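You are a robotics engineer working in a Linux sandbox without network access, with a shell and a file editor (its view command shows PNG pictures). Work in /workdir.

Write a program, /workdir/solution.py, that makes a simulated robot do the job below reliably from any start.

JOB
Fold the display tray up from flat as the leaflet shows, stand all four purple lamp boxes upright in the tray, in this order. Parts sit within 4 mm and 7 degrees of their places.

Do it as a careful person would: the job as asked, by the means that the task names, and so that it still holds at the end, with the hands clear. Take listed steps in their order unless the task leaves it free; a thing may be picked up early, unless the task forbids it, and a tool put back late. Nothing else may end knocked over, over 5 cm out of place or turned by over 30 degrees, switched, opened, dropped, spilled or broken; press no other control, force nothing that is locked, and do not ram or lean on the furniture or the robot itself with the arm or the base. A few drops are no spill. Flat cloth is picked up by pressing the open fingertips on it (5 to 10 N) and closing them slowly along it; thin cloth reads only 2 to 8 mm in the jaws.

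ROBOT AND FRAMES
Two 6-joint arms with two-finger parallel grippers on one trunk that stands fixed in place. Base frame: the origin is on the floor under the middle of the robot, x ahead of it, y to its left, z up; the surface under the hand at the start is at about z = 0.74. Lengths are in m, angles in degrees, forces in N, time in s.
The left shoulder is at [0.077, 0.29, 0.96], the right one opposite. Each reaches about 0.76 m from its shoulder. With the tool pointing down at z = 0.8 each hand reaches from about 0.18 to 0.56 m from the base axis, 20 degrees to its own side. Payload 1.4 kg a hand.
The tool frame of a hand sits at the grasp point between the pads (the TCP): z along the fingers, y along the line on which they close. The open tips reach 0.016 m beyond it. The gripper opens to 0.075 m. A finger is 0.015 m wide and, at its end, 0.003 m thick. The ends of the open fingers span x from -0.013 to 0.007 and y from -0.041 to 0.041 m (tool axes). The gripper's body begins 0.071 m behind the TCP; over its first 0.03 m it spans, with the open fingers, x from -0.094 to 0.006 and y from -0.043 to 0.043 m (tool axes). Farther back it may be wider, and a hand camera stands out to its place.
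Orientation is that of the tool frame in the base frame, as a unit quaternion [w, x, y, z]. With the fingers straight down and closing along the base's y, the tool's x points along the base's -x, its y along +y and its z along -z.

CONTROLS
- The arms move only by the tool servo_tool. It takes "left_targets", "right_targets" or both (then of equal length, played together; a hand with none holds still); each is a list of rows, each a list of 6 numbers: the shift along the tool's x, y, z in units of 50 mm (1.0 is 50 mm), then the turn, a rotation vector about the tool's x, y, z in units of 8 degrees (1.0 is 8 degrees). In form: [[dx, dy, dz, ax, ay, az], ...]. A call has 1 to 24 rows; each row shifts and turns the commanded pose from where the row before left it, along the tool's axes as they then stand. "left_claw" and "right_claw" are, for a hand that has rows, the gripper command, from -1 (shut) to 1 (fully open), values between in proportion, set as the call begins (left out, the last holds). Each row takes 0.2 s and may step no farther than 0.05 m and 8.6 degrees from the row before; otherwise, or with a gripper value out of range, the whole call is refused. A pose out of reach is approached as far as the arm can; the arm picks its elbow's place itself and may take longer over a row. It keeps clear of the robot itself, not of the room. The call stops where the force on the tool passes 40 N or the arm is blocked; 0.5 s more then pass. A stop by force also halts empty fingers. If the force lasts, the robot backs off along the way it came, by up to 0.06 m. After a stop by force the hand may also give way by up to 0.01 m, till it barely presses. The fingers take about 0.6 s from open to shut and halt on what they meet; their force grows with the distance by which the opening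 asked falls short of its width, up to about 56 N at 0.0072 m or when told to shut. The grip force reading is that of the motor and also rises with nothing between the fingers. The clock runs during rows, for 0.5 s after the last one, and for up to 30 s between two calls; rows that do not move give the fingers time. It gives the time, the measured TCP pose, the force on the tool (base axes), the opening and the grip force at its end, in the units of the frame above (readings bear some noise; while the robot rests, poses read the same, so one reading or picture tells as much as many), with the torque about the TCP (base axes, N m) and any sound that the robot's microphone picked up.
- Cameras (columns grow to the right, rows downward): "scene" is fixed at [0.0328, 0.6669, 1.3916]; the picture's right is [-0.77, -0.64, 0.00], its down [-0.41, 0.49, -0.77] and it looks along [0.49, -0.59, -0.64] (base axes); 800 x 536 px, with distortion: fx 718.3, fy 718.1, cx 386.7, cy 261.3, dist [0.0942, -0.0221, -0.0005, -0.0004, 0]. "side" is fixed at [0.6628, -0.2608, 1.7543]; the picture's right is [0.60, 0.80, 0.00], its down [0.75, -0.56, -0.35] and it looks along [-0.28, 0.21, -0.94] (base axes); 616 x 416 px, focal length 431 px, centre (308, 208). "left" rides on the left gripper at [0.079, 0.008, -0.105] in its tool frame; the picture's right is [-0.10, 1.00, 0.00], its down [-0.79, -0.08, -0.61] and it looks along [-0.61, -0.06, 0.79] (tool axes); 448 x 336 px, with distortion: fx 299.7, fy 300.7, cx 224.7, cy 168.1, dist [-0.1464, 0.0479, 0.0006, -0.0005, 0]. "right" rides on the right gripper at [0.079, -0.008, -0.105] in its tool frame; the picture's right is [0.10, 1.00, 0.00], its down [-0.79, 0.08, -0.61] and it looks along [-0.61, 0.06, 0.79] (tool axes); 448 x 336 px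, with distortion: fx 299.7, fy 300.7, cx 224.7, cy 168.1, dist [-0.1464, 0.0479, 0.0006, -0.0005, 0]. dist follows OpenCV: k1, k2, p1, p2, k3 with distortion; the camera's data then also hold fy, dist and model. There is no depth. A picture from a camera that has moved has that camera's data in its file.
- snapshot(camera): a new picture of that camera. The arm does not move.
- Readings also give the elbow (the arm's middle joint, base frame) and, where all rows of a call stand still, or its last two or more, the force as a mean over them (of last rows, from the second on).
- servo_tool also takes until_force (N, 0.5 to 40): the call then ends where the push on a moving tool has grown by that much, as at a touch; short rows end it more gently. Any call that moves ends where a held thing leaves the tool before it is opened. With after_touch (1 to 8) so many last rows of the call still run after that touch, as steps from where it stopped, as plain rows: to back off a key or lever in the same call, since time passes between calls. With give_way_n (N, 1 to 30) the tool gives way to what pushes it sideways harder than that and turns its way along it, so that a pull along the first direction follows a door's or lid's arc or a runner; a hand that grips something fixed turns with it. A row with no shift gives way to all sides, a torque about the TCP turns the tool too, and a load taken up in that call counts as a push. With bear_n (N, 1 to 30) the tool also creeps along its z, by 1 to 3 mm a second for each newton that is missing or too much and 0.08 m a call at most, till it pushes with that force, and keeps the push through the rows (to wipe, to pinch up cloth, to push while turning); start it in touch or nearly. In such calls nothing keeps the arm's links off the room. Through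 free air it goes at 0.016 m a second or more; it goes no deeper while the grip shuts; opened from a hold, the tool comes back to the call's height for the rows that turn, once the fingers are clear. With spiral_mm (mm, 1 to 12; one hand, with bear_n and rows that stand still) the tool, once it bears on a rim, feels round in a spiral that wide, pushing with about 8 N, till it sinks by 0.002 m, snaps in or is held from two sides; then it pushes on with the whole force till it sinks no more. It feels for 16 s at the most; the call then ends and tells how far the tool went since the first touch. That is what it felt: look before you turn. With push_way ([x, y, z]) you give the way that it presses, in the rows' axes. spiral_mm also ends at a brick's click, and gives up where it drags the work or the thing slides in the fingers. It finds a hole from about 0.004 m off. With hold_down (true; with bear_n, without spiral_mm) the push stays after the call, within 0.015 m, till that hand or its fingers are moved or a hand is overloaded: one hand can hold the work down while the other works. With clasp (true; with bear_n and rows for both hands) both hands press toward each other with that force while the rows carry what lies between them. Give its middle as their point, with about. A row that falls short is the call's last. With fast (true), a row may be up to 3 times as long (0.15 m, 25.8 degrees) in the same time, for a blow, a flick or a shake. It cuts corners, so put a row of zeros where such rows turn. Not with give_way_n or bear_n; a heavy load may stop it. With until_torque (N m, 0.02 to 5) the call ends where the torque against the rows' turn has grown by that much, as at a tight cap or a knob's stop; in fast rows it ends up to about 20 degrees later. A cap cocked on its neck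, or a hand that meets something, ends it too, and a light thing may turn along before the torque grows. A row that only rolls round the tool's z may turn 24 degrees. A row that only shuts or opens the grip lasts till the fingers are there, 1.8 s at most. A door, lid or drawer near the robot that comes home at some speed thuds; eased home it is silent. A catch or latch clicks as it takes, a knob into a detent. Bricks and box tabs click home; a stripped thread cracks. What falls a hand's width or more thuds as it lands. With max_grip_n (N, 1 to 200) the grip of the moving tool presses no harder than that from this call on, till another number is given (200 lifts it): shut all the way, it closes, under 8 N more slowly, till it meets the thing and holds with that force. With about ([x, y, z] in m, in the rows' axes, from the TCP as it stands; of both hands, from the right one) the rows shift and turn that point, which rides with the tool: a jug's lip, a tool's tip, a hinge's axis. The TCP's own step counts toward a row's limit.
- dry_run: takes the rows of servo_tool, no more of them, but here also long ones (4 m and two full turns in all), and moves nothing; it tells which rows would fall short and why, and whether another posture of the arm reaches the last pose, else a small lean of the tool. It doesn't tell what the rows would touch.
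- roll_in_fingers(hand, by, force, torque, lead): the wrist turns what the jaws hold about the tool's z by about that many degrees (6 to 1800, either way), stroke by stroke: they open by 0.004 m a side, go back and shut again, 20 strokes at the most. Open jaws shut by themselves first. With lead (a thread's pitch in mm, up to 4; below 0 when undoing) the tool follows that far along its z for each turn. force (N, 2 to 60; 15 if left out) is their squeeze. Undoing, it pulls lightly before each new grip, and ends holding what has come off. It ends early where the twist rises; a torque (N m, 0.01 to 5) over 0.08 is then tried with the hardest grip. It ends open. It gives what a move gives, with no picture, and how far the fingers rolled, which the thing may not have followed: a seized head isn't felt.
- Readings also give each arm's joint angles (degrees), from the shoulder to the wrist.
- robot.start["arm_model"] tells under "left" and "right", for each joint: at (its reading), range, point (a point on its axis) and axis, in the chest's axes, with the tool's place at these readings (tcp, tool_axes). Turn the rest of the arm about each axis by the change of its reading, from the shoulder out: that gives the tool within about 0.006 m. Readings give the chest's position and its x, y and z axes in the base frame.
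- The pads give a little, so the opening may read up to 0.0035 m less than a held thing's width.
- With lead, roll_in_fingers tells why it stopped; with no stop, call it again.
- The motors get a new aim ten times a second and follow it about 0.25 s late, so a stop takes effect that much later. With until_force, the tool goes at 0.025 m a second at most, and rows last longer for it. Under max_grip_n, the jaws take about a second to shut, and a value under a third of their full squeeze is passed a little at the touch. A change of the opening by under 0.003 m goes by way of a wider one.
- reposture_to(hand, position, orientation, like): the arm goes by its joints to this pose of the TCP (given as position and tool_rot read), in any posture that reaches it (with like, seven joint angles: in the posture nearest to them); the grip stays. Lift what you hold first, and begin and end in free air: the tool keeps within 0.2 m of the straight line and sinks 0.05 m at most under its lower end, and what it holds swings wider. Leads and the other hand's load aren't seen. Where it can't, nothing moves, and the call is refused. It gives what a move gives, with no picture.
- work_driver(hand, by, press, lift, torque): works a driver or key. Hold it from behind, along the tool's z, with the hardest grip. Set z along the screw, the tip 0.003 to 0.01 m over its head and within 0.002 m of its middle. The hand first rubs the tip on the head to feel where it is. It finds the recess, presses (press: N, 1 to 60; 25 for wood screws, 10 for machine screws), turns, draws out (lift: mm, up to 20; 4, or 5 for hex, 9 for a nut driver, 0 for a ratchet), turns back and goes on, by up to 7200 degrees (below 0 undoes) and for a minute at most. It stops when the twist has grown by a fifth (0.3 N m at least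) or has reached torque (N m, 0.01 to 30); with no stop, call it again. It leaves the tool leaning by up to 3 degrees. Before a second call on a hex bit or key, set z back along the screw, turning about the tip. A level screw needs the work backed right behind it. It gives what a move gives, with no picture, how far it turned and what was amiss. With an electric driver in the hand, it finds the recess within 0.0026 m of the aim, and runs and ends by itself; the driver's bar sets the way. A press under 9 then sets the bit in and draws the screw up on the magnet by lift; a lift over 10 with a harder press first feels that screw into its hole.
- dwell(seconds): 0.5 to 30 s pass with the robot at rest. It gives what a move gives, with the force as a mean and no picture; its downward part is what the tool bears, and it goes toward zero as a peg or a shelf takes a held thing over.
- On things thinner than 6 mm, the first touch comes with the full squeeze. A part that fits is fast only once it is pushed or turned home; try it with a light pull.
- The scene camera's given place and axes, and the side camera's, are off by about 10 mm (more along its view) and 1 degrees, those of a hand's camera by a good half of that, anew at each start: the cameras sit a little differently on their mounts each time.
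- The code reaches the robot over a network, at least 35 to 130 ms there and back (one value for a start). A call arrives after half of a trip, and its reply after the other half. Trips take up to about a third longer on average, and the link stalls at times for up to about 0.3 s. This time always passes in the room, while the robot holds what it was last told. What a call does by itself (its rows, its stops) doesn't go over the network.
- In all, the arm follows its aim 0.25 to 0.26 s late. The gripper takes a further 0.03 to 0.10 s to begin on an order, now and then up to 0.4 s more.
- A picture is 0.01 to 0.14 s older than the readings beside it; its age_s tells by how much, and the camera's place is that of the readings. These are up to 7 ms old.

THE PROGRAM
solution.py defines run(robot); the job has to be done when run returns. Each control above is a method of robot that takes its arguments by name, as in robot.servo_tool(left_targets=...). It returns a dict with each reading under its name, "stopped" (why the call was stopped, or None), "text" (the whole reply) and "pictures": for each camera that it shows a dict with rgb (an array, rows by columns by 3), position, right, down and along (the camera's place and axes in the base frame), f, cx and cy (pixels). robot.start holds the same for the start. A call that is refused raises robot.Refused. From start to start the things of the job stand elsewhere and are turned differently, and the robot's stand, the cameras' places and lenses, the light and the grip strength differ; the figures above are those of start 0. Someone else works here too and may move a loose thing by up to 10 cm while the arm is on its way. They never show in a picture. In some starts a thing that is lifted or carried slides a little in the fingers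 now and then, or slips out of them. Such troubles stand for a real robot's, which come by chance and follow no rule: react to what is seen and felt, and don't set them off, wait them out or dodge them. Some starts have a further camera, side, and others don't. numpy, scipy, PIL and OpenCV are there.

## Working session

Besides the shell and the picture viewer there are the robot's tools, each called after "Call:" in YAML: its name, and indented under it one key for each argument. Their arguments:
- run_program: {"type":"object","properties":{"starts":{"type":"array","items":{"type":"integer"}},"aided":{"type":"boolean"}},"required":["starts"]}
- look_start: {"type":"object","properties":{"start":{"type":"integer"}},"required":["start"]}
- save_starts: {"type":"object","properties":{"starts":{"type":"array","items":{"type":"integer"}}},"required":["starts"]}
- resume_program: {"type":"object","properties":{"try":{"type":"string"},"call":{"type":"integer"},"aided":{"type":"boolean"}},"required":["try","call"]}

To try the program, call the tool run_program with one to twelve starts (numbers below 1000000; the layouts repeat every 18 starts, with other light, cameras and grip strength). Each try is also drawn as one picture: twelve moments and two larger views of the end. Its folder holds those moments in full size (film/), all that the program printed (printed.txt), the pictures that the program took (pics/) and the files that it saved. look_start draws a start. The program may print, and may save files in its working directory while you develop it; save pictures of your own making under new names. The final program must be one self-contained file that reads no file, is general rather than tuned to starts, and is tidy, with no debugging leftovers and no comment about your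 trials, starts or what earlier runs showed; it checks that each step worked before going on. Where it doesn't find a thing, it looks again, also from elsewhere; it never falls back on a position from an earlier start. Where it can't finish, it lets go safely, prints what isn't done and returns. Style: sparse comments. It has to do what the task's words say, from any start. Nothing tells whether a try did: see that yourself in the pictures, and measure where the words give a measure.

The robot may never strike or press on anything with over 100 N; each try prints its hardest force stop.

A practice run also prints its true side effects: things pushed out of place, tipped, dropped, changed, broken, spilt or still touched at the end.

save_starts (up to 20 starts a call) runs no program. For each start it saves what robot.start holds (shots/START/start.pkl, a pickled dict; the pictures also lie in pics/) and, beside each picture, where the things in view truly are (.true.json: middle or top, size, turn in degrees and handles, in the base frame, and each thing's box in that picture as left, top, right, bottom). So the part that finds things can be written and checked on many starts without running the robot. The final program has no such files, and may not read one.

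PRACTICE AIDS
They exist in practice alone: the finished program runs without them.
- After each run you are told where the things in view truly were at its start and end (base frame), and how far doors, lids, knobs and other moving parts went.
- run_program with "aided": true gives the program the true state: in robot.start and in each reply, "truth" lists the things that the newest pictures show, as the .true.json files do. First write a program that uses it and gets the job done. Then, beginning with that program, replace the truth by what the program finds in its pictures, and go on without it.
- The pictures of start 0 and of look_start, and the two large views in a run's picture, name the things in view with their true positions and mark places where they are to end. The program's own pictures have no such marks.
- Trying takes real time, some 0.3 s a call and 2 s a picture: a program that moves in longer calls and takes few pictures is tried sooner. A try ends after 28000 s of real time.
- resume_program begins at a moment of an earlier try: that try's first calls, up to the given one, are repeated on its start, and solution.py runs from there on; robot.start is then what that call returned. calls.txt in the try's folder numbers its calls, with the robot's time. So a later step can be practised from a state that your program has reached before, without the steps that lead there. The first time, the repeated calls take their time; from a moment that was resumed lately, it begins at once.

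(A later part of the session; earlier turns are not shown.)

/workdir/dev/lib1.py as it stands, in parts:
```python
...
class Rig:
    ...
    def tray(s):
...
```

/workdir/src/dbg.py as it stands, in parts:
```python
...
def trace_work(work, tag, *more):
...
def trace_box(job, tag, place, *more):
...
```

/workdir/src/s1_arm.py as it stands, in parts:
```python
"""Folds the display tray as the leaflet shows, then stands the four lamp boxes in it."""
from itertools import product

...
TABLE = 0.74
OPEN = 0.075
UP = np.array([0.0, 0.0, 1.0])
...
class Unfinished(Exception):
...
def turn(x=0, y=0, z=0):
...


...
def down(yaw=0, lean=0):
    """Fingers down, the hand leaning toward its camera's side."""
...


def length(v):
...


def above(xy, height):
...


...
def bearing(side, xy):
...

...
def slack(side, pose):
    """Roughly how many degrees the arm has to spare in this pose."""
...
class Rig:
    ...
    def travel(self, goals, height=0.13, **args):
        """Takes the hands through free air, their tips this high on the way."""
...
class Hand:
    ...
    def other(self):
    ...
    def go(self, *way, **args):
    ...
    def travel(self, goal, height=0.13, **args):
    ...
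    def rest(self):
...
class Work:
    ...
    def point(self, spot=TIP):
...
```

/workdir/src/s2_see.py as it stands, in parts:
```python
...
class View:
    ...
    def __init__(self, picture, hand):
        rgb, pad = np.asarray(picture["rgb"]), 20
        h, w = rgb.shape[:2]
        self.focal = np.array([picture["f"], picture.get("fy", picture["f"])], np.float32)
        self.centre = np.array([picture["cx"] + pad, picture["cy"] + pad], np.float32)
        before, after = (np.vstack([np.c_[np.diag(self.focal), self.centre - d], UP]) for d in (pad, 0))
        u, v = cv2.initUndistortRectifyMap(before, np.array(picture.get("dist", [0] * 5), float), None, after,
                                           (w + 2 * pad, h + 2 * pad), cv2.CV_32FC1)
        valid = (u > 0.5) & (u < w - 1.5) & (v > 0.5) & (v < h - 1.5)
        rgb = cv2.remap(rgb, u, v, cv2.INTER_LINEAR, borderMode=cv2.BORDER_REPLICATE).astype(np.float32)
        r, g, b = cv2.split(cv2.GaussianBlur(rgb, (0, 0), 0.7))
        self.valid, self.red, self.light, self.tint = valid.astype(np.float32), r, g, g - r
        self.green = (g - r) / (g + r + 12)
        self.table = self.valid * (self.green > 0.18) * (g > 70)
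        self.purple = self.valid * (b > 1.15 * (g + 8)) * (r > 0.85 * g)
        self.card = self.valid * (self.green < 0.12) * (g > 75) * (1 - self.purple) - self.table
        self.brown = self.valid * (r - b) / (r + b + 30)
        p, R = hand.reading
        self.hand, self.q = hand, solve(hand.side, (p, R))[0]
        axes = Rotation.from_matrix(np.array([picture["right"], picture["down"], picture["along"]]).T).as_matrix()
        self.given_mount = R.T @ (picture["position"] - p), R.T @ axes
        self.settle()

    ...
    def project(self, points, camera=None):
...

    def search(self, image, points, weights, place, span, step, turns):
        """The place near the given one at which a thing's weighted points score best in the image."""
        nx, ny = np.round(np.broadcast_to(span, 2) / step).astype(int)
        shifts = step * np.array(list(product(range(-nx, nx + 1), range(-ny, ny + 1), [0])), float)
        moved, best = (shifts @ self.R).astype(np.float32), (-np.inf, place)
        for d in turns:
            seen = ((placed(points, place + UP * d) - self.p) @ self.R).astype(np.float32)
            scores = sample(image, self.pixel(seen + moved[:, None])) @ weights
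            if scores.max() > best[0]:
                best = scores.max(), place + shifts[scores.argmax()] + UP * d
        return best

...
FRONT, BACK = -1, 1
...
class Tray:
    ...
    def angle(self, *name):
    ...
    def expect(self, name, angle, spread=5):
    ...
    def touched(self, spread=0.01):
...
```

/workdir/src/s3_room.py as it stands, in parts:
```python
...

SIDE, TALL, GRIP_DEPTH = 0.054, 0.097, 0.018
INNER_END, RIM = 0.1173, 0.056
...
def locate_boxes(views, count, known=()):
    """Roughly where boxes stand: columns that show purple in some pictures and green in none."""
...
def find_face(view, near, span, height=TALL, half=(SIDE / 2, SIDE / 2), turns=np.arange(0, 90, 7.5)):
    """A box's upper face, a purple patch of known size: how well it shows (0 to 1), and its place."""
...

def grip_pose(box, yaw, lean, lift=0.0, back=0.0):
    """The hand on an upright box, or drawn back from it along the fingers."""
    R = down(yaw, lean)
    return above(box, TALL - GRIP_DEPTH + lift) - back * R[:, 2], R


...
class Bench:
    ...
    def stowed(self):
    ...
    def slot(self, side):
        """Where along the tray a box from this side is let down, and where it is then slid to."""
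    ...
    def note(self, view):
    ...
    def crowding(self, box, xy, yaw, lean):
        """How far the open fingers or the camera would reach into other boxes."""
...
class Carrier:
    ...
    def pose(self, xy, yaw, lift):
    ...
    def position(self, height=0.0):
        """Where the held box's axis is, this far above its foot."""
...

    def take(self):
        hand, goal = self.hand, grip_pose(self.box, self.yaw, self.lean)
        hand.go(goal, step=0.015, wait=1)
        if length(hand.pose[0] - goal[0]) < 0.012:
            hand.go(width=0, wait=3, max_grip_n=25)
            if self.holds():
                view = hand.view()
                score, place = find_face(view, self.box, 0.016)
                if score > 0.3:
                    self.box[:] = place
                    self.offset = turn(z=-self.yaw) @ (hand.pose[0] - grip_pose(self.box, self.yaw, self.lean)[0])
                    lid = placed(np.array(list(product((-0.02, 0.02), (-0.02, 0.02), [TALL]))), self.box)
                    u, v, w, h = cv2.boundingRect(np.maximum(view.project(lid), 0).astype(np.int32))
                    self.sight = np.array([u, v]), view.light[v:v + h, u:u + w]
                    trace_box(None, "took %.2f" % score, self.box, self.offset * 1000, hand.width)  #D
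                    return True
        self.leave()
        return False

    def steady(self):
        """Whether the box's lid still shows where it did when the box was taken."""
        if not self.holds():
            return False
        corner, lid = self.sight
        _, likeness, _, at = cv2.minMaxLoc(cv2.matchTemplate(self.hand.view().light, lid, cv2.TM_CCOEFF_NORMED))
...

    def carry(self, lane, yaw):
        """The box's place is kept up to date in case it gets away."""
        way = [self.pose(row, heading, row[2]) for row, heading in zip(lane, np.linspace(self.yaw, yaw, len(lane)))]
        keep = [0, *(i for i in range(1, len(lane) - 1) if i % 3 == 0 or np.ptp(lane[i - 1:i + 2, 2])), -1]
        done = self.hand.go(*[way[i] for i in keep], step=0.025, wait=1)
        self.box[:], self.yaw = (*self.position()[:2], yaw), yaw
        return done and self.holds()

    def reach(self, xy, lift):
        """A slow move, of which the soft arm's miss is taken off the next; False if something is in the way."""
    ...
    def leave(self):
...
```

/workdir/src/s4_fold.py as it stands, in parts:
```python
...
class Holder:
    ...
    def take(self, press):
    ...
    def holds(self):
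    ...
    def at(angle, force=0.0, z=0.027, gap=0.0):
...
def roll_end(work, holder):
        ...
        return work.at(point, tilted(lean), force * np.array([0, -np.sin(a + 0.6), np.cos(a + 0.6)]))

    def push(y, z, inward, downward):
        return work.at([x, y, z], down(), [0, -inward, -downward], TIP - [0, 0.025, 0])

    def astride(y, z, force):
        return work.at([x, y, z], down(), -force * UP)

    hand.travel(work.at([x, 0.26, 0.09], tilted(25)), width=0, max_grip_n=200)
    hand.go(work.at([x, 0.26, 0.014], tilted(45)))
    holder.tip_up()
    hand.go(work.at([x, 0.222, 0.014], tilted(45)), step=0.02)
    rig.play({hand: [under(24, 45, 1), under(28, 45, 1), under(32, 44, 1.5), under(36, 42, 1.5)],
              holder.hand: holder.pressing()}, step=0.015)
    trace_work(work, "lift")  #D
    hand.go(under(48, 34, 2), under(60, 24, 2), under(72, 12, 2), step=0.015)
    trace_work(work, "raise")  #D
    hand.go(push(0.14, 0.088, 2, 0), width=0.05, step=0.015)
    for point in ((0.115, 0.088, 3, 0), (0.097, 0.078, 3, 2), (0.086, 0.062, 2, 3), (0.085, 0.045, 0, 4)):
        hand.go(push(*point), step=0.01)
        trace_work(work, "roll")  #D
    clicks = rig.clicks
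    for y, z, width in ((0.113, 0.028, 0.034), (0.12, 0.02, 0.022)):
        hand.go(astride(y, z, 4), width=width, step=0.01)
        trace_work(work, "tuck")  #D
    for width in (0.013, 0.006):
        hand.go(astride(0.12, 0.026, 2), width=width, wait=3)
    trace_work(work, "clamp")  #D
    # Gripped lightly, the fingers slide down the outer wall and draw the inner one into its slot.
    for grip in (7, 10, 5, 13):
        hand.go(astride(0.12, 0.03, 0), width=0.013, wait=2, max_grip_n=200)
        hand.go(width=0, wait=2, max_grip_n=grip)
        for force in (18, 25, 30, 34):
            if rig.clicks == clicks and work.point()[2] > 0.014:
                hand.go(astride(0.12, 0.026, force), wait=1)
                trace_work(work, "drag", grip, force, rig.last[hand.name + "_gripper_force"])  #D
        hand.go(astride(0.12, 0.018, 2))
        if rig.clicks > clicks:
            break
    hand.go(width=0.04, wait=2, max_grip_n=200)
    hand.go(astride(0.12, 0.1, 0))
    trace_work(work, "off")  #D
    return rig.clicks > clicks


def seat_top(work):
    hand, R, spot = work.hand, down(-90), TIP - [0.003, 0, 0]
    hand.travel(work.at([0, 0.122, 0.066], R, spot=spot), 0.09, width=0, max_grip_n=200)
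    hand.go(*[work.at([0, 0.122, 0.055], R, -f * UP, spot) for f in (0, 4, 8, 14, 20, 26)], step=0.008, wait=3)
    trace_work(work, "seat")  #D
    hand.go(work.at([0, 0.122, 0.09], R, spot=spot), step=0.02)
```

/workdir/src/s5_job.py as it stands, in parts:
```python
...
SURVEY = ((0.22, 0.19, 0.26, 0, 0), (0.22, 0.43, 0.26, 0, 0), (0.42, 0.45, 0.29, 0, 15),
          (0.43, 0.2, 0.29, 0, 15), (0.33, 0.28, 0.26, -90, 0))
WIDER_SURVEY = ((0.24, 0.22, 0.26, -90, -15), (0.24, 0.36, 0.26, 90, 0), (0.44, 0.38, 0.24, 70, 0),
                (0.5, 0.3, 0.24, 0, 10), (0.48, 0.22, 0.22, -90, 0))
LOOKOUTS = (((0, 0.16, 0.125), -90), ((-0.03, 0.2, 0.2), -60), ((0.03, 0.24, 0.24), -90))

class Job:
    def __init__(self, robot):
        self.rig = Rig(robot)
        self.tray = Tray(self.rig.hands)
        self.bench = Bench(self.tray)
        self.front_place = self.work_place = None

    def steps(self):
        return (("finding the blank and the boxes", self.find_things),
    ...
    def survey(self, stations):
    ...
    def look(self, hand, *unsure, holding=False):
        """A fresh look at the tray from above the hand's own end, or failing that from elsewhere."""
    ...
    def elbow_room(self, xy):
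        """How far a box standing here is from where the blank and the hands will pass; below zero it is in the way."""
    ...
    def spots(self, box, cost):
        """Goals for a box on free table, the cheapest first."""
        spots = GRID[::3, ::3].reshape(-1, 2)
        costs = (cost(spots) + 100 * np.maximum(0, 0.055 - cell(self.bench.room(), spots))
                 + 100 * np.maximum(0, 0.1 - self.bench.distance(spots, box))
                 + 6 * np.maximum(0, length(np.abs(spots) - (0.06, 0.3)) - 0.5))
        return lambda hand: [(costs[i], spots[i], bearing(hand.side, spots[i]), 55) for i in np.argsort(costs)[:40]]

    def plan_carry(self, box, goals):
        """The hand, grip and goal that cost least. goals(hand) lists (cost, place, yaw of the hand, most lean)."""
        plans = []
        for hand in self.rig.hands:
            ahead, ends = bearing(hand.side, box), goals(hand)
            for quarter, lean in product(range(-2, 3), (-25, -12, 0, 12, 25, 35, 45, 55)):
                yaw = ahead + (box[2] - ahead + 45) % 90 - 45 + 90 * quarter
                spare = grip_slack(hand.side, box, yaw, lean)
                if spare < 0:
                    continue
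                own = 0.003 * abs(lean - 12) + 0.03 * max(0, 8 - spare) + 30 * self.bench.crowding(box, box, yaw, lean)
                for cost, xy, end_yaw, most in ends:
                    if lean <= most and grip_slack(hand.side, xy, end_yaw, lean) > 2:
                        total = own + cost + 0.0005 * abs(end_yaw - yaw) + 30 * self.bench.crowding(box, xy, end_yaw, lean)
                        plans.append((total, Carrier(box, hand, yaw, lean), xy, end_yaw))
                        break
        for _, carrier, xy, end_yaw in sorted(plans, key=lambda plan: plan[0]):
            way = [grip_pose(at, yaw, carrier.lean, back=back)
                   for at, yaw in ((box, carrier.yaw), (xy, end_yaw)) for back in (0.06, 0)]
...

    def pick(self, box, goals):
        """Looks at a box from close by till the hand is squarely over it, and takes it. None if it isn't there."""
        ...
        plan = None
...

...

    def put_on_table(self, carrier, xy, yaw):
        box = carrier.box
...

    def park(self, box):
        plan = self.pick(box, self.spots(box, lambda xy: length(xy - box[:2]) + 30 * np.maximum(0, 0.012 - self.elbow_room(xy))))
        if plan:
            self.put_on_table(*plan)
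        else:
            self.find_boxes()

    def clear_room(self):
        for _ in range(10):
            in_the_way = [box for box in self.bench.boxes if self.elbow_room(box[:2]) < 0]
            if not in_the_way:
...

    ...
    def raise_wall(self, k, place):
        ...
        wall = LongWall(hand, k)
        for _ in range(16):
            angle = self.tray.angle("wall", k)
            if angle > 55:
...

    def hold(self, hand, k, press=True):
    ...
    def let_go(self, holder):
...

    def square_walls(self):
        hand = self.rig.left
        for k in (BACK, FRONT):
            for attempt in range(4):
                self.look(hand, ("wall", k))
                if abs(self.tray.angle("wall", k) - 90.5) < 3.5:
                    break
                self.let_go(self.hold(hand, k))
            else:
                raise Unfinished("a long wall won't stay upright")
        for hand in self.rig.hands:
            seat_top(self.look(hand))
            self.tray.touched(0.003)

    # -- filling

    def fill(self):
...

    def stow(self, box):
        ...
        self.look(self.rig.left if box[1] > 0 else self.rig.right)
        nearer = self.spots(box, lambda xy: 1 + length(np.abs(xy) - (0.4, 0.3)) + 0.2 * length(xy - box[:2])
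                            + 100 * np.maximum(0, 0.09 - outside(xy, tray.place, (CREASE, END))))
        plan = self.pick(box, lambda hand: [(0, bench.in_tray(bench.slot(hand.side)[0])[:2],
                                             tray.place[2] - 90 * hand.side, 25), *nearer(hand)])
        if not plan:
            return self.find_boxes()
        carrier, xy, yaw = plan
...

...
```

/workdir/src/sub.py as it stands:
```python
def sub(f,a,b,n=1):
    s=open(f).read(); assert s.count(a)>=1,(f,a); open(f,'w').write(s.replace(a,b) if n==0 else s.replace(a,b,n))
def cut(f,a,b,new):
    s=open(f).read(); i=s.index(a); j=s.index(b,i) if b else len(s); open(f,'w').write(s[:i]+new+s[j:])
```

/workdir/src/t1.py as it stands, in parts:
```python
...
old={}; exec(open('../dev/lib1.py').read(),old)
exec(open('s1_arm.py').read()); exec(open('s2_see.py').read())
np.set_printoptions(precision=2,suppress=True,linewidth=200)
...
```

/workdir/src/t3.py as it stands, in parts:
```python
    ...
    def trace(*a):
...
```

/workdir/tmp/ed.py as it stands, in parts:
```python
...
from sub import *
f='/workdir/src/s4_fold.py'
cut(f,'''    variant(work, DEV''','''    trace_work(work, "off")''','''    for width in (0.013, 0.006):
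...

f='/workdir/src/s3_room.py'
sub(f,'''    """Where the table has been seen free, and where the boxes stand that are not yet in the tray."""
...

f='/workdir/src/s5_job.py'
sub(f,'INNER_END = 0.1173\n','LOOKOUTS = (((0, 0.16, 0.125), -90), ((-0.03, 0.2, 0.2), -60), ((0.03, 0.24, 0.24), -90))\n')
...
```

```bash
cd /workdir/src; for s in 5 1 7; do echo "## $s"; sed -n '/locking the/,/squaring/p' ../runs/045_start$s/log.txt | grep -E "STOP|EXTRA|tuck|clamp|drag" | sed -E 's/ T\[.*//; s/ +/ /g; s/ (bw|fw|[lr][bf]e)=[0-9]+//g' | cut -c1-120; done; for s in 1 4 7; do sed -n '/squaring/,/standing/p' ../runs/045_start$s/log.txt | grep fit | sed -E 's/ [lr]([bf]e|ow|iw|wt)=[0-9]+//g' | cut -c1-140; done
```

```text
## 5
265/527 tuck r [ -2.8 109.5 27.2] F [ 3 0 -3] w 34.0 | liw=61 low=90 lwt=80
266/529 tuck r [ -3.3 116.2 19.5] F [ 1 2 -2] w 21.8 | liw=84 low=89 lwt=79
268/532 clamp r [ -4.1 120.6 20.4] F [1 0 0] w 8.5 | liw=113 low=90 lwt=67
271/536 drag r [ -4.1 120.8 21.4] F [ 0 0 -14] w 9.2 7 18 9.8 | liw=107 low=90 lwt=73
272/537 drag r [ -3.5 121.4 14. ] F [ 0 0 -16] w 9.2 7 25 10.5 | liw=102 low=90 lwt=79
276/541 drag r [ -6.2 121.2 24.9] F [ -1 0 -15] w 8.8 10 18 35.0 | liw=104 low=90 lwt=77
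277/542 drag r [ -6.3 121.4 23.9] F [ -1 1 -23] w 8.8 10 25 35.0 | liw=104 low=90 lwt=77
278/543 drag r [ -6.4 121.6 23.4] F [ 2 0 -28] w 8.8 10 30 34.9 | liw=104 low=90 lwt=77
279/544 drag r [ -8.9 122.8 20.1] F [ 1 0 -31] w 8.8 10 34 34.5 | liw=104 low=90 lwt=77
283/549 drag r [ -7.3 121.3 23.7] F [ 1 0 -15] w 8.8 5 18 29.2 | liw=105 low=90 lwt=75
284/550 drag r [ -7.4 121.4 23.2] F [ -1 1 -23] w 8.8 5 25 29.9 | liw=105 low=90 lwt=75
285/551 drag r [ -7.8 121.2 22.7] F [ 0 -1 -27] w 8.8 5 30 30.4 | liw=105 low=90 lwt=75
286/552 drag r [-10.4 122.8 20.2] F [ 0 0 -30] w 8.8 5 34 29.8 | liw=105 low=90 lwt=76
290/556 drag r [ -8. 121. 23.7] F [ -1 1 -16] w 9.2 13 18 10.2 | liw=102 low=90 lwt=78
291/557 EXTRA heard click
291/557 drag r [ -7.4 121.6 13.8] F [ 0 0 -17] w 9.5 13 25 10.0 | liw=100 low=90 lwt=81
318/600 tuck l [ -4.2 112.2 30.7] F [ 0 1 -2] w 34.0 | liw=100 low=90 lwt=79 riw=53 row=90 rwt=83
319/602 tuck l [ -3.9 119.6 21.9] F [ 0 0 -3] w 22.1 | liw=100 low=90 lwt=79 riw=84 row=88 rwt=78
320/603 STOP stopped in row 4 (left hand): the held thing left the tool; the commanded pose is now the measured one
321/604 clamp l [ -5.1 123.6 22.1] F [ 2 -1 0] w 8.5 | liw=100 low=90 lwt=79 riw=112 row=90 rwt=69
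324/608 drag l [ -4.8 123.9 23.8] F [ 0 0 -17] w 8.8 7 18 23.8 | liw=100 low=90 lwt=79 riw=110 row=90 rwt=70
325/608 drag l [ -5.1 124.1 23.2] F [ -1 0 -23] w 8.8 7 25 24.1 | liw=100 low=90 lwt=79 riw=110 row=90 rwt=70
326/610 drag l [ -6. 125.5 22.5] F [ 0 1 -27] w 8.8 7 30 24.8 | liw=100 low=90 lwt=79 riw=110 row=90 rwt=70
327/610 drag l [ -8.6 125.4 18.7] F [ 2 -2 -30] w 8.8 7 34 25.1 | liw=100 low=90 lwt=79 riw=105 row=90 rwt=75
331/615 drag l [ -7.3 123.9 25.2] F [ -1 -1 -17] w 8.8 10 18 27.6 | liw=100 low=90 lwt=79 riw=106 row=90 rwt=74
332/616 drag l [ -7.6 124. 24.8] F [ -1 -1 -23] w 8.8 10 25 27.5 | liw=100 low=90 lwt=79 riw=106 row=90 rwt=75
333/617 drag l [ -8.5 124.2 24.3] F [ 0 0 -28] w 8.8 10 30 27.5 | liw=100 low=90 lwt=79 riw=106 row=90 rwt=75
334/618 drag l [-11. 126.2 21. ] F [ 0 0 -31] w 8.8 10 34 27.2 | liw=100 low=90 lwt=79 riw=105 row=90 rwt=76
338/623 EXTRA heard click
338/623 drag l [ -7.4 123.7 24.9] F [ 0 -1 -16] w 8.8 5 18 33.1 | liw=100 low=90 lwt=79 riw=101 row=90 rwt=80
## 1
477/878 tuck r [ -2.6 107.2 27.2] F [-1 2 -2] w 34.1 | riw=62 row=90 rwt=79
478/880 tuck r [ -2.2 113.9 19.2] F [ 2 2 -3] w 22.1 | riw=82 row=89 rwt=80
480/882 clamp r [ -3.1 119.1 20.5] F [-1 1 1] w 8.7 | riw=112 row=90 rwt=68
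483/886 drag r [ -2. 119.1 10.9] F [-4 3 -6] w 9.5 7 18 7.5 | riw=104 row=90 rwt=76
487/891 drag r [ -5.2 119.6 24.2] F [ 1 0 -16] w 8.8 10 18 30.0 | riw=107 row=90 rwt=74
488/892 drag r [ -5.3 119.7 23.6] F [ 2 -2 -23] w 8.8 10 25 29.8 | riw=106 row=90 rwt=74
489/893 drag r [ -6.2 120.6 22.6] F [ -1 0 -27] w 8.8 10 30 29.8 | riw=106 row=90 rwt=74
490/894 drag r [ -7.9 121.5 19.5] F [ 1 1 -29] w 8.8 10 34 30.6 | riw=103 row=90 rwt=77
494/899 drag r [ -5.9 119.8 17.2] F [ 1 0 -13] w 8.7 5 18 37.4 | riw=102 row=90 rwt=78
495/900 drag r [ -5.1 120.1 2.9] F [ 0 1 -13] w 9.2 5 25 6.2 | riw=101 row=90 rwt=79
499/905 drag r [ -5.4 119.6 25.6] F [ 0 1 -17] w 9.0 13 18 20.9 | riw=102 row=90 rwt=78
500/906 drag r [ -5.7 119.9 23.1] F [ 2 0 -21] w 9.1 13 25 21.9 | riw=101 row=90 rwt=79
501/907 EXTRA heard click
501/907 drag r [ -5.3 120.4 17.4] F [ 1 0 -24] w 9.2 13 30 21.9 | riw=100 row=90 rwt=80
528/951 tuck l [ -2.3 110.2 30.5] F [-3 3 -1] w 34.1 | liw=54 low=90 lwt=82 riw=100 row=90 rwt=79
529/952 tuck l [ -2.8 117.1 21.2] F [-4 2 -2] w 19.2 | liw=82 low=90 lwt=83 riw=100 row=90 rwt=79
530/953 STOP stopped in row 4 (left hand): the held thing left the tool; the commanded pose is now the measured one
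531/954 clamp l [ -4.1 121.5 22.2] F [0 0 0] w 8.7 | liw=111 low=90 lwt=69 riw=100 row=90 rwt=79
534/958 drag l [ -3.5 123. 9.6] F [ 1 -1 -6] w 9.4 7 18 5.4 | liw=102 low=90 lwt=78 riw=100 row=90 rwt=79
538/963 drag l [ -6.5 123.2 26.5] F [ -1 0 -18] w 9.0 10 18 21.1 | liw=104 low=90 lwt=77 riw=100 row=90 rwt=79
539/964 EXTRA heard click
539/964 drag l [ -6.7 123.4 25.4] F [ -1 1 -23] w 9.0 10 25 21.8 | liw=100 low=90 lwt=80 riw=100 row=90 rwt=79
## 7
299/579 tuck r [ 1.1 110.3 23.6] F [ 2 0 -3] w 34.0 | riw=61 row=90 rwt=83
300/580 tuck r [ 0.7 116. 15.2] F [ 0 2 -3] w 22.3 | riw=79 row=90 rwt=84
302/582 clamp r [ -0.1 121.8 16.3] F [-2 1 0] w 8.6 | riw=112 row=90 rwt=68
305/586 drag r [ -0.6 122.2 18. ] F [ -3 1 -15] w 8.6 7 18 28.0 | riw=110 row=90 rwt=70
306/587 drag r [ -0.5 122.6 16.8] F [ 0 0 -22] w 8.6 7 25 28.2 | riw=110 row=90 rwt=70
307/588 drag r [ -1.6 122.6 16.3] F [ 0 1 -25] w 8.6 7 30 28.1 | riw=110 row=90 rwt=70
308/589 drag r [ -3.1 123.4 14.7] F [ 0 0 -30] w 8.6 7 34 28.1 | riw=109 row=90 rwt=72
312/594 drag r [ -2.4 120.8 20.9] F [ -6 2 -15] w 8.8 10 18 26.8 | riw=109 row=90 rwt=71
313/594 drag r [ -2.3 121.7 20. ] F [ -1 1 -23] w 8.8 10 25 26.5 | riw=109 row=90 rwt=71
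314/595 drag r [ -3.9 123.5 18.3] F [ -2 2 -27] w 8.8 10 30 26.9 | riw=108 row=90 rwt=72
315/596 drag r [ -4.8 123.9 16. ] F [ 1 1 -28] w 8.8 10 34 27.0 | riw=103 row=90 rwt=77
319/602 drag r [ -2.6 122.4 13.8] F [ 1 0 -12] w 9.2 5 18 9.1 | riw=101 row=90 rwt=80
323/606 drag r [ -3.5 122.6 21.6] F [ 1 0 -16] w 8.8 13 18 23.3 | riw=102 row=90 rwt=78
324/607 drag r [ -3.8 122.4 20.6] F [ -3 0 -23] w 9.0 13 25 23.6 | riw=102 row=90 rwt=79
325/608 EXTRA heard click
325/608 drag r [ -4.1 122.4 20. ] F [ 3 0 -28] w 9.0 13 30 23.8 | riw=100 row=90 rwt=81
352/652 tuck l [ -3.5 108.3 25. ] F [ 0 0 -3] w 34.2 | liw=57 low=90 lwt=85 riw=99 row=90 rwt=80
353/653 tuck l [ -3.4 115. 17.9] F [ 2 1 -3] w 20.4 | liw=79 low=90 lwt=85 riw=99 row=90 rwt=80
355/656 clamp l [ -5.1 119.8 18.7] F [ 2 -1 0] w 8.6 | liw=110 low=90 lwt=70 riw=100 row=90 rwt=80
358/660 drag l [ -5. 119.9 16.1] F [ 0 0 -12] w 9.2 7 18 9.2 | liw=101 low=90 lwt=79 riw=100 row=90 rwt=80
359/660 EXTRA heard click
359/660 drag l [ -4.6 120.3 2.5] F [ 0 0 -13] w 9.5 7 25 9.1 | liw=98 low=90 lwt=82 riw=100 row=90 rwt=80
551/982 fit l sur 3 hits 99 sh 0.79 fw=86 bw=87 [0.370 0.003 0.9] | bw=80 fw=91 T[0.367, 0.009, 2, 0]
553/984 fit l sur 3 hits 119 sh 0.86 fw=86 bw=86 [0.370 0.004 1.2] | bw=80 fw=91 T[0.367, 0.009, 2, 0]
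561/995 fit l sur 1 hits 109 sh 0.88 fw=87 bw=96 [0.374 0.004 1.5] | bw=91 fw=91 T[0.371, 0.009, 2, 0]
563/998 fit l sur 2 hits 123 sh 0.87 fw=90 bw=93 [0.372 0.004 1.6] | bw=91 fw=91 T[0.371, 0.009, 2, 0]
571/1009 fit l sur 1 hits 121 sh 0.87 fw=91 bw=92 [0.373 0.003 2.0] | bw=91 fw=91 T[0.374, 0.008, 3, 0]
573/1011 fit l sur 0 hits 125 sh 0.87 fw=91 bw=92 [0.373 0.003 1.9] | bw=91 fw=91 T[0.374, 0.008, 3, 0]
575/1013 fit l sur 0 hits 125 sh 0.89 fw=91 bw=92 [0.373 0.003 1.9] | bw=91 fw=91 T[0.374, 0.008, 3, 0]
581/1025 fit r sur 2 hits 155 sh 1.00 fw=92 bw=92 [0.374 0.003 2.3] | bw=91 fw=91 T[0.374, 0.008, 3, 0]
279/542 fit l sur 5 hits 118 sh 0.87 fw=92 bw=82 [0.398 -0.012 -1.5] | bw=82 fw=91 T[0.41, -0.012, -1, 0]
281/544 fit l sur 0 hits 125 sh 0.89 fw=92 bw=82 [0.398 -0.011 -1.4] | bw=82 fw=91 T[0.41, -0.012, -1, 0]
289/555 fit l sur 0 hits 129 sh 0.93 fw=92 bw=92 [0.398 -0.011 -1.4] | bw=91 fw=91 T[0.409, -0.012, -1, 0]
291/557 fit l sur 0 hits 130 sh 0.94 fw=92 bw=92 [0.398 -0.010 -1.3] | bw=91 fw=91 T[0.409, -0.012, -1, 0]
293/559 fit l sur 0 hits 126 sh 0.91 fw=92 bw=92 [0.398 -0.010 -1.3] | bw=91 fw=91 T[0.409, -0.012, -1, 0]
299/572 fit r sur 1 hits 155 sh 1.00 fw=92 bw=91 [0.398 -0.011 -1.2] | bw=91 fw=91 T[0.409, -0.012, -1, 0]
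369/677 fit l sur 6 hits 106 sh 0.93 fw=92 bw=82 [0.424 -0.004 -0.9] | bw=81 fw=91 T[0.431, -0.013, -2, 0]
371/679 fit l sur 0 hits 115 sh 0.89 fw=92 bw=82 [0.424 -0.004 -0.9] | bw=81 fw=91 T[0.431, -0.013, -2, 0]
379/690 fit l sur 0 hits 120 sh 0.91 fw=92 bw=92 [0.426 -0.003 -0.3] | bw=91 fw=91 T[0.432, -0.014, -2, 0]
381/692 fit l sur 0 hits 121 sh 0.91 fw=92 bw=92 [0.426 -0.003 -0.4] | bw=91 fw=91 T[0.432, -0.014, -2, 0]
383/694 fit l sur 0 hits 124 sh 0.92 fw=92 bw=92 [0.426 -0.003 -0.4] | bw=91 fw=91 T[0.432, -0.014, -2, 0]
389/708 fit r sur 0 hits 124 sh 1.00 fw=92 bw=92 [0.427 -0.004 -0.6] | bw=91 fw=91 T[0.432, -0.014, -2, 0]
```

```bash
cd /workdir/src; python3 - <<'E'
from sub import *
# yellow mask + bulb
sub('s2_see.py',"        self.brown = self.valid * (r - b) / (r + b + 30)\n","        self.yellow = self.valid * (b < 0.55 * r) * (r > 0.6 * g) * (r > 40)\n")
sub('s2_see.py',"    def search(self, image",'''    def meet(self, pixel, height):
        """Where the pixel's ray is this high above the table."""
        ray = self.R @ [*(pixel - self.centre) / self.focal, 1]
        return self.p + ray * (TABLE + height - self.p[2]) / ray[2]

    def search(self, image''')
sub('s3_room.py',"SIDE, TALL, GRIP_DEPTH = 0.054, 0.097, 0.018","SIDE, TALL, BULB, GRIP_DEPTH = 0.054, 0.097, 0.062, 0.018")
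sub('s3_room.py',"def grip_pose(",'''def find_bulb(view, near, reach):
    """The pixel at the middle of the yellow bulb printed on a box's side, if that shows within reach."""
    _, _, stats, middles = cv2.connectedComponentsWithStats(np.uint8(view.yellow))
    return next((at for at, area in zip(middles[1:], stats[1:, 4]) if area > 600 and length(at - near) < reach), None)


def grip_pose(''')
cut('s3_room.py',"    def take(self):","    def carry(self",'''    def take(self):
        hand, goal = self.hand, grip_pose(self.box, self.yaw, self.lean)
        hand.go(goal, step=0.015, wait=1)
        trace("down", ((hand.pose[0] - goal[0]) * 1000).round(1))  #D
        if length(hand.pose[0] - goal[0]) < 0.014:
            hand.go(width=0, wait=3, max_grip_n=25)
            view, face = hand.view(), turn(z=self.yaw) @ [-SIDE / 2, 0, 0]
            self.sight = find_bulb(view, view.project(above(self.box, BULB) + face), 50)
            if self.sight is not None:
                self.box[:2] = (view.meet(self.sight, BULB) - face)[:2]
            trace_box(None, "took %s" % self.sight, self.box, hand.width)  #D
            if self.holds() and (self.sight is not None or self.lean < 0):
                self.offset = turn(z=-self.yaw) @ (hand.pose[0] - grip_pose(self.box, self.yaw, self.lean)[0])
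                return True
        self.leave()
        return False

    def steady(self):
        """Whether the box still sits in the fingers as it was taken."""
        view = self.hand.view()  #D
        trace_box(None, "steady %s %s" % (self.sight, find_bulb(view, self.sight, 70)), np.r_[self.position(TALL / 2)[:2], self.yaw], "z %.3f" % self.position(TALL / 2)[2])  #D
        return self.holds() and find_bulb(self.hand.view(), self.sight, 7) is not None

''')
cut('s4_fold.py',"    clicks = rig.clicks\n","def seat_top",'''    clicks = rig.clicks
    for y, z, width in ((0.113, 0.028, 0.034), (0.12, 0.02, 0.022)):
        hand.go(astride(work, y, z, 4), width=width, step=0.01)
        trace_work(work, "tuck")  #D
    for width in (0.013, 0.006):
        hand.go(astride(work, 0.12, 0.026, 2), width=width, wait=3)
    trace_work(work, "clamp")  #D
    draw_home(work, clicks)
    hand.go(width=0.04, wait=2)
    hand.go(astride(work, 0.12, 0.1, 0))
    trace_work(work, "off")  #D
    return rig.clicks > clicks


def astride(work, y, z, force):
    return work.at([-0.005, y, z], down(), -force * UP)


def draw_home(work, clicks):
    """Gripping lightly, the fingers slide down the outer wall and draw the inner one into its slot."""
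    hand, rig = work.hand, work.hand.rig
    for width in (0.0075, 0.0068, 0.0082, 0.0061) * 3:
        if rig.clicks > clicks:
            return
        hand.go(astride(work, 0.12, 0.032, 0), width=0.013, wait=2)
        hand.go(width=width, wait=3)
        for force in (20, 27, 33):
            if rig.clicks == clicks and work.point()[2] > 0.014:
                hand.go(astride(work, 0.12, 0.026, force), wait=1)
                trace_work(work, "drag", width, force, rig.last[hand.name + "_gripper_force"])  #D
        hand.go(astride(work, 0.12, 0.018, 2))


''')
cut('s4_fold.py',"    def astride(y, z, force):","    hand.travel(work.at([x, 0.26, 0.09]","")
cut('s5_job.py',"    def square_walls(self):","    # -- filling",'''    def square_walls(self):
        """A wall that is gripped and leant in stays upright by its ears; then the end walls are pressed home."""
        for k in (BACK, FRONT, BACK, FRONT, BACK):
            self.let_go(self.hold(self.rig.left, k))
            for wall in (FRONT, BACK):
                self.tray.expect(("wall", wall), 90, 3)
            self.look(self.rig.left)
            if abs(self.tray.angle("wall", FRONT) + self.tray.angle("wall", BACK) - 182) < 6:
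                break
        else:
            raise Unfinished("a long wall won't stay upright")
        for hand in self.rig.hands:
            seat_top(self.look(hand))
            self.tray.touched(0.003)

''')
cut('s5_job.py',"    def pick(self, box, goals):","    def put_on_table",'''    def sight(self, box, hand, pose):
        hand.other.rest()
        hand.travel(pose, 0.125, width=OPEN, wait=2, max_grip_n=200)
        view = hand.view()
        self.bench.note(view)
        score, place = find_face(view, box, 0.04)
        trace_box(self, "face %.2f" % score, place)  #D
        if score > 0.45:
            box[:] = place
        return score > 0.45

    def inspect(self, box):
        """Looks at a box from close by; if it doesn't stand there, the table is surveyed anew."""
        hand = self.rig.left if box[1] > 0 else self.rig.right
        poses = [grip_pose(box, bearing(hand.side, box), lean, back=0.11) for lean in (0, 12, 25, 35, 45)]
        if self.sight(box, hand, max(poses, key=lambda pose: min(3, slack(hand.side, pose), (pose[0][0] - 0.2) * 100))):
            return True
        self.find_boxes()
        return False

    def pick(self, box, goals):
        """Brings a hand squarely over a box and takes it. None if that failed."""
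        for _ in range(3):
            plan = carrier, *_ = self.plan_carry(box, goals)
            trace("plan", carrier.hand.name, "yaw %.0f lean %.0f" % (carrier.yaw, carrier.lean), plan[1:])  #D
            before = box.copy()
            if not self.sight(box, carrier.hand, grip_pose(box, carrier.yaw, carrier.lean, back=0.06)):
                break
            twist = (box[2] - carrier.yaw + 45) % 90 - 45
            if abs(twist) < 8 and length((box - before)[:2]) < 0.012:
                carrier.yaw += twist
                if carrier.take():
                    return plan
                break
        self.failures[carrier.hand, carrier.lean] += 1
        return None

    def find_boxes(self):
        """A box that is found near its old place keeps that, which is known more closely."""
        views, wanted = [], 4 - len(self.bench.filled)
        for stations in (SURVEY, WIDER_SURVEY):
            views += self.survey(stations)
            found = locate_boxes(views, wanted, self.bench.stowed())
            if len(found) == wanted:
                self.bench.boxes = [next((old for old in self.bench.boxes if length((old - new)[:2]) < 0.03), new)
                                    for new in found]
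                return
        raise Unfinished("a box doesn't show in the pictures")

''')
cut('s5_job.py',"    def park(self, box):","    def clear_room",'''    def park(self, box):
        if self.inspect(box) and self.elbow_room(box[:2]) < 0:
            plan = self.pick(box, self.spots(box, lambda xy: length(xy - box[:2])
                                             + 30 * np.maximum(0, 0.012 - self.elbow_room(xy))))
            if plan:
                self.put_on_table(*plan)

''')
sub('s5_job.py',"        for _ in range(10):\n            in_the_way","        for _ in range(16):\n            in_the_way")
sub('s5_job.py',"        self.front_place = self.work_place = None\n","        self.front_place = self.work_place = None\n        self.failures = Counter()\n")
sub('s1_arm.py',"from itertools import product","from collections import Counter\nfrom itertools import product")
sub('s5_job.py',"                own = 0.003 * abs(lean - 12) + 0.03 * max(0, 8 - spare) + 30 * self.bench.crowding(box, box, yaw, lean)\n                for cost, xy, end_yaw, most in ends:\n                    if lean <= most and",
"                own = (0.003 * abs(lean - 12) + 0.03 * max(0, 8 - spare) + 0.2 * self.failures[hand, lean]\n                       + 30 * self.bench.crowding(box, box, yaw, lean))\n                for cost, xy, end_yaw, leans in ends:\n                    if lean in leans and")
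sub('s5_job.py',"product(range(-2, 3), (-25, -12, 0, 12, 25, 35, 45, 55))","product(range(-2, 3), LEANS)")
sub('s5_job.py',"bearing(hand.side, spots[i]), 55)","bearing(hand.side, spots[i]), LEANS)")
sub('s5_job.py',"yaw of the hand, most lean)","yaw of the hand, leans)")
sub('s5_job.py',"tray.place[2] - 90 * hand.side, 25), *nearer(hand)])\n        if not plan:\n            return self.find_boxes()","tray.place[2] - 90 * hand.side, (0, 12, 25)), *nearer(hand)])\n        if not plan:\n            return")
sub('s5_job.py',"        nearer = self.spots(","        if not self.inspect(box):\n            return\n        nearer = self.spots(")
sub('s5_job.py',"LOOKOUTS =","LEANS = (-25, -12, 0, 12, 25, 35, 45, 55)\nLOOKOUTS =")
sub('s5_job.py',"        for _ in range(16):\n            self.stow","        for _ in range(24):\n            self.stow")
E
grep -n brown *.py | grep -v '^t'; python3 build.py dev 5 6 ../runs/045_start5/ck_locking_the_end.pkl
```

```text
1492 lines
```

Call:
resume_program:
  try: "045_start5"
  call: 246
  aided: true

```text
start 5: the program ran to its end; ended at 720 s after 175 calls; force stops 0; side effects: none; picture: runs/047_start5/film.png
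truly, at the start (base frame, m): display tray middle [0.367, -0.108, 0.741], turned 131.0 degrees; purple lamp box middle [0.497, 0.083, 0.788], turned 124.0 degrees; purple lamp box middle [0.269, 0.167, 0.788], turned 19.0 degrees; purple lamp box middle [0.284, -0.345, 0.788], turned -9.0 degrees; purple lamp box middle [0.475, -0.39, 0.788], turned -63.0 degrees; display tray right outer wall middle [0.268, 0.008, 0.741], turned to 0.0 degrees (shut 90.0, open 0.0); display tray right wall top middle [0.249, 0.031, 0.741], turned to -0.0 degrees (shut 90.0, open 0.0); display tray right inner wall middle [0.23, 0.053, 0.741], turned to -0.0 degrees (shut 90.0, open 0.0); display tray right front ear middle [0.329, 0.047, 0.741], turned to 0.0 degrees (shut 90.0, open 0.0); display tray right back ear middle [0.22, -0.046, 0.741], turned to 0.0 degrees (shut 90.0, open 0.0); display tray left back ear middle [0.406, -0.262, 0.741], turned to 0.0 degrees (shut 90.0, open 0.0); display tray left outer wall middle [0.466, -0.224, 0.741], turned to 0.0 degrees (shut 90.0, open 0.0); display tray back wall middle [0.312, -0.155, 0.741], turned to -0.0 degrees (shut 90.0, open 0.0); display tray front wall middle [0.423, -0.06, 0.741], turned to -0.0 degrees (shut 90.0, open 0.0); display tray left wall top middle [0.486, -0.246, 0.741], turned to -0.0 degrees (shut 90.0, open 0.0); display tray left inner wall middle [0.505, -0.268, 0.741], turned to -0.0 degrees (shut 90.0, open 0.0)
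truly, at the end (base frame, m): display tray middle [0.343, -0.004, 0.741], turned 92.0 degrees; purple lamp box middle [0.577, 0.228, 0.788], turned 84.0 degrees; purple lamp box middle [0.544, 0.35, 0.788], turned 7.0 degrees; purple lamp box middle [0.302, -0.496, 0.788], turned -41.0 degrees; purple lamp box middle [0.549, -0.379, 0.788], turned -98.0 degrees; display tray right wall top middle [0.338, 0.155, 0.786], turned to 43.8 degrees (shut 90.0, open 0.0); display tray right inner wall middle [0.339, 0.13, 0.798], turned to 67.0 degrees (shut 90.0, open 0.0); display tray left wall top middle [0.347, -0.126, 0.795], turned to 79.3 degrees (shut 90.0, open 0.0); display tray left back ear middle [0.32, -0.127, 0.766], turned to 89.4 degrees (shut 90.0, open 0.0); display tray left outer wall middle [0.347, -0.13, 0.768], turned to 89.5 degrees (shut 90.0, open 0.0); display tray right outer wall middle [0.338, 0.139, 0.762], turned to 51.2 degrees (shut 90.0, open 0.0); display tray left inner wall middle [0.346, -0.122, 0.77], turned to 99.8 degrees (shut 90.0, open 0.0); display tray right back ear middle [0.312, 0.119, 0.766], turned to 85.8 degrees (shut 90.0, open 0.0); display tray left front ear middle [0.378, -0.125, 0.769], turned to 89.6 degrees (shut 90.0, open 0.0); display tray right front ear middle [0.37, 0.122, 0.769], turned to 82.9 degrees (shut 90.0, open 0.0); display tray back wall middle [0.296, -0.005, 0.768], turned to 90.1 degrees (shut 90.0, open 0.0)
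truly, parts that move: display tray right outer wall turns from 90 (shut) to 0 (open) degrees: 0 at the start, 0 to 90.5 on the way, 51.2 at the end; display tray right wall top turns from 90 (shut) to 0 (open) degrees: -0 at the start, -0.1 to 82.8 on the way, 43.8 at the end; display tray right inner wall turns from 90 (shut) to 0 (open) degrees: -0 at the start, -0 to 113.1 on the way, 67 at the end; display tray right front ear turns from 90 (shut) to 0 (open) degrees: 0 at the start, -1.7 to 139.5 on the way, 82.9 at the end; display tray right back ear turns from 90 (shut) to 0 (open) degrees: 0 at the start, -7.6 to 135.5 on the way, 85.8 at the end; display tray left back ear turns from 90 (shut) to 0 (open) degrees: 0 at the start, -7.6 to 145.1 on the way, 89.4 at the end; display tray left outer wall turns from 90 (shut) to 0 (open) degrees: 0 at the start, -0.1 to 90.5 on the way, 89.5 at the end; display tray back wall turns from 90 (shut) to 0 (open) degrees: -0 at the start, -0 to 140.2 on the way, 90.1 at the end
Stopped while locking the end walls: a tab didn't click. Not done: locking the end walls.
```

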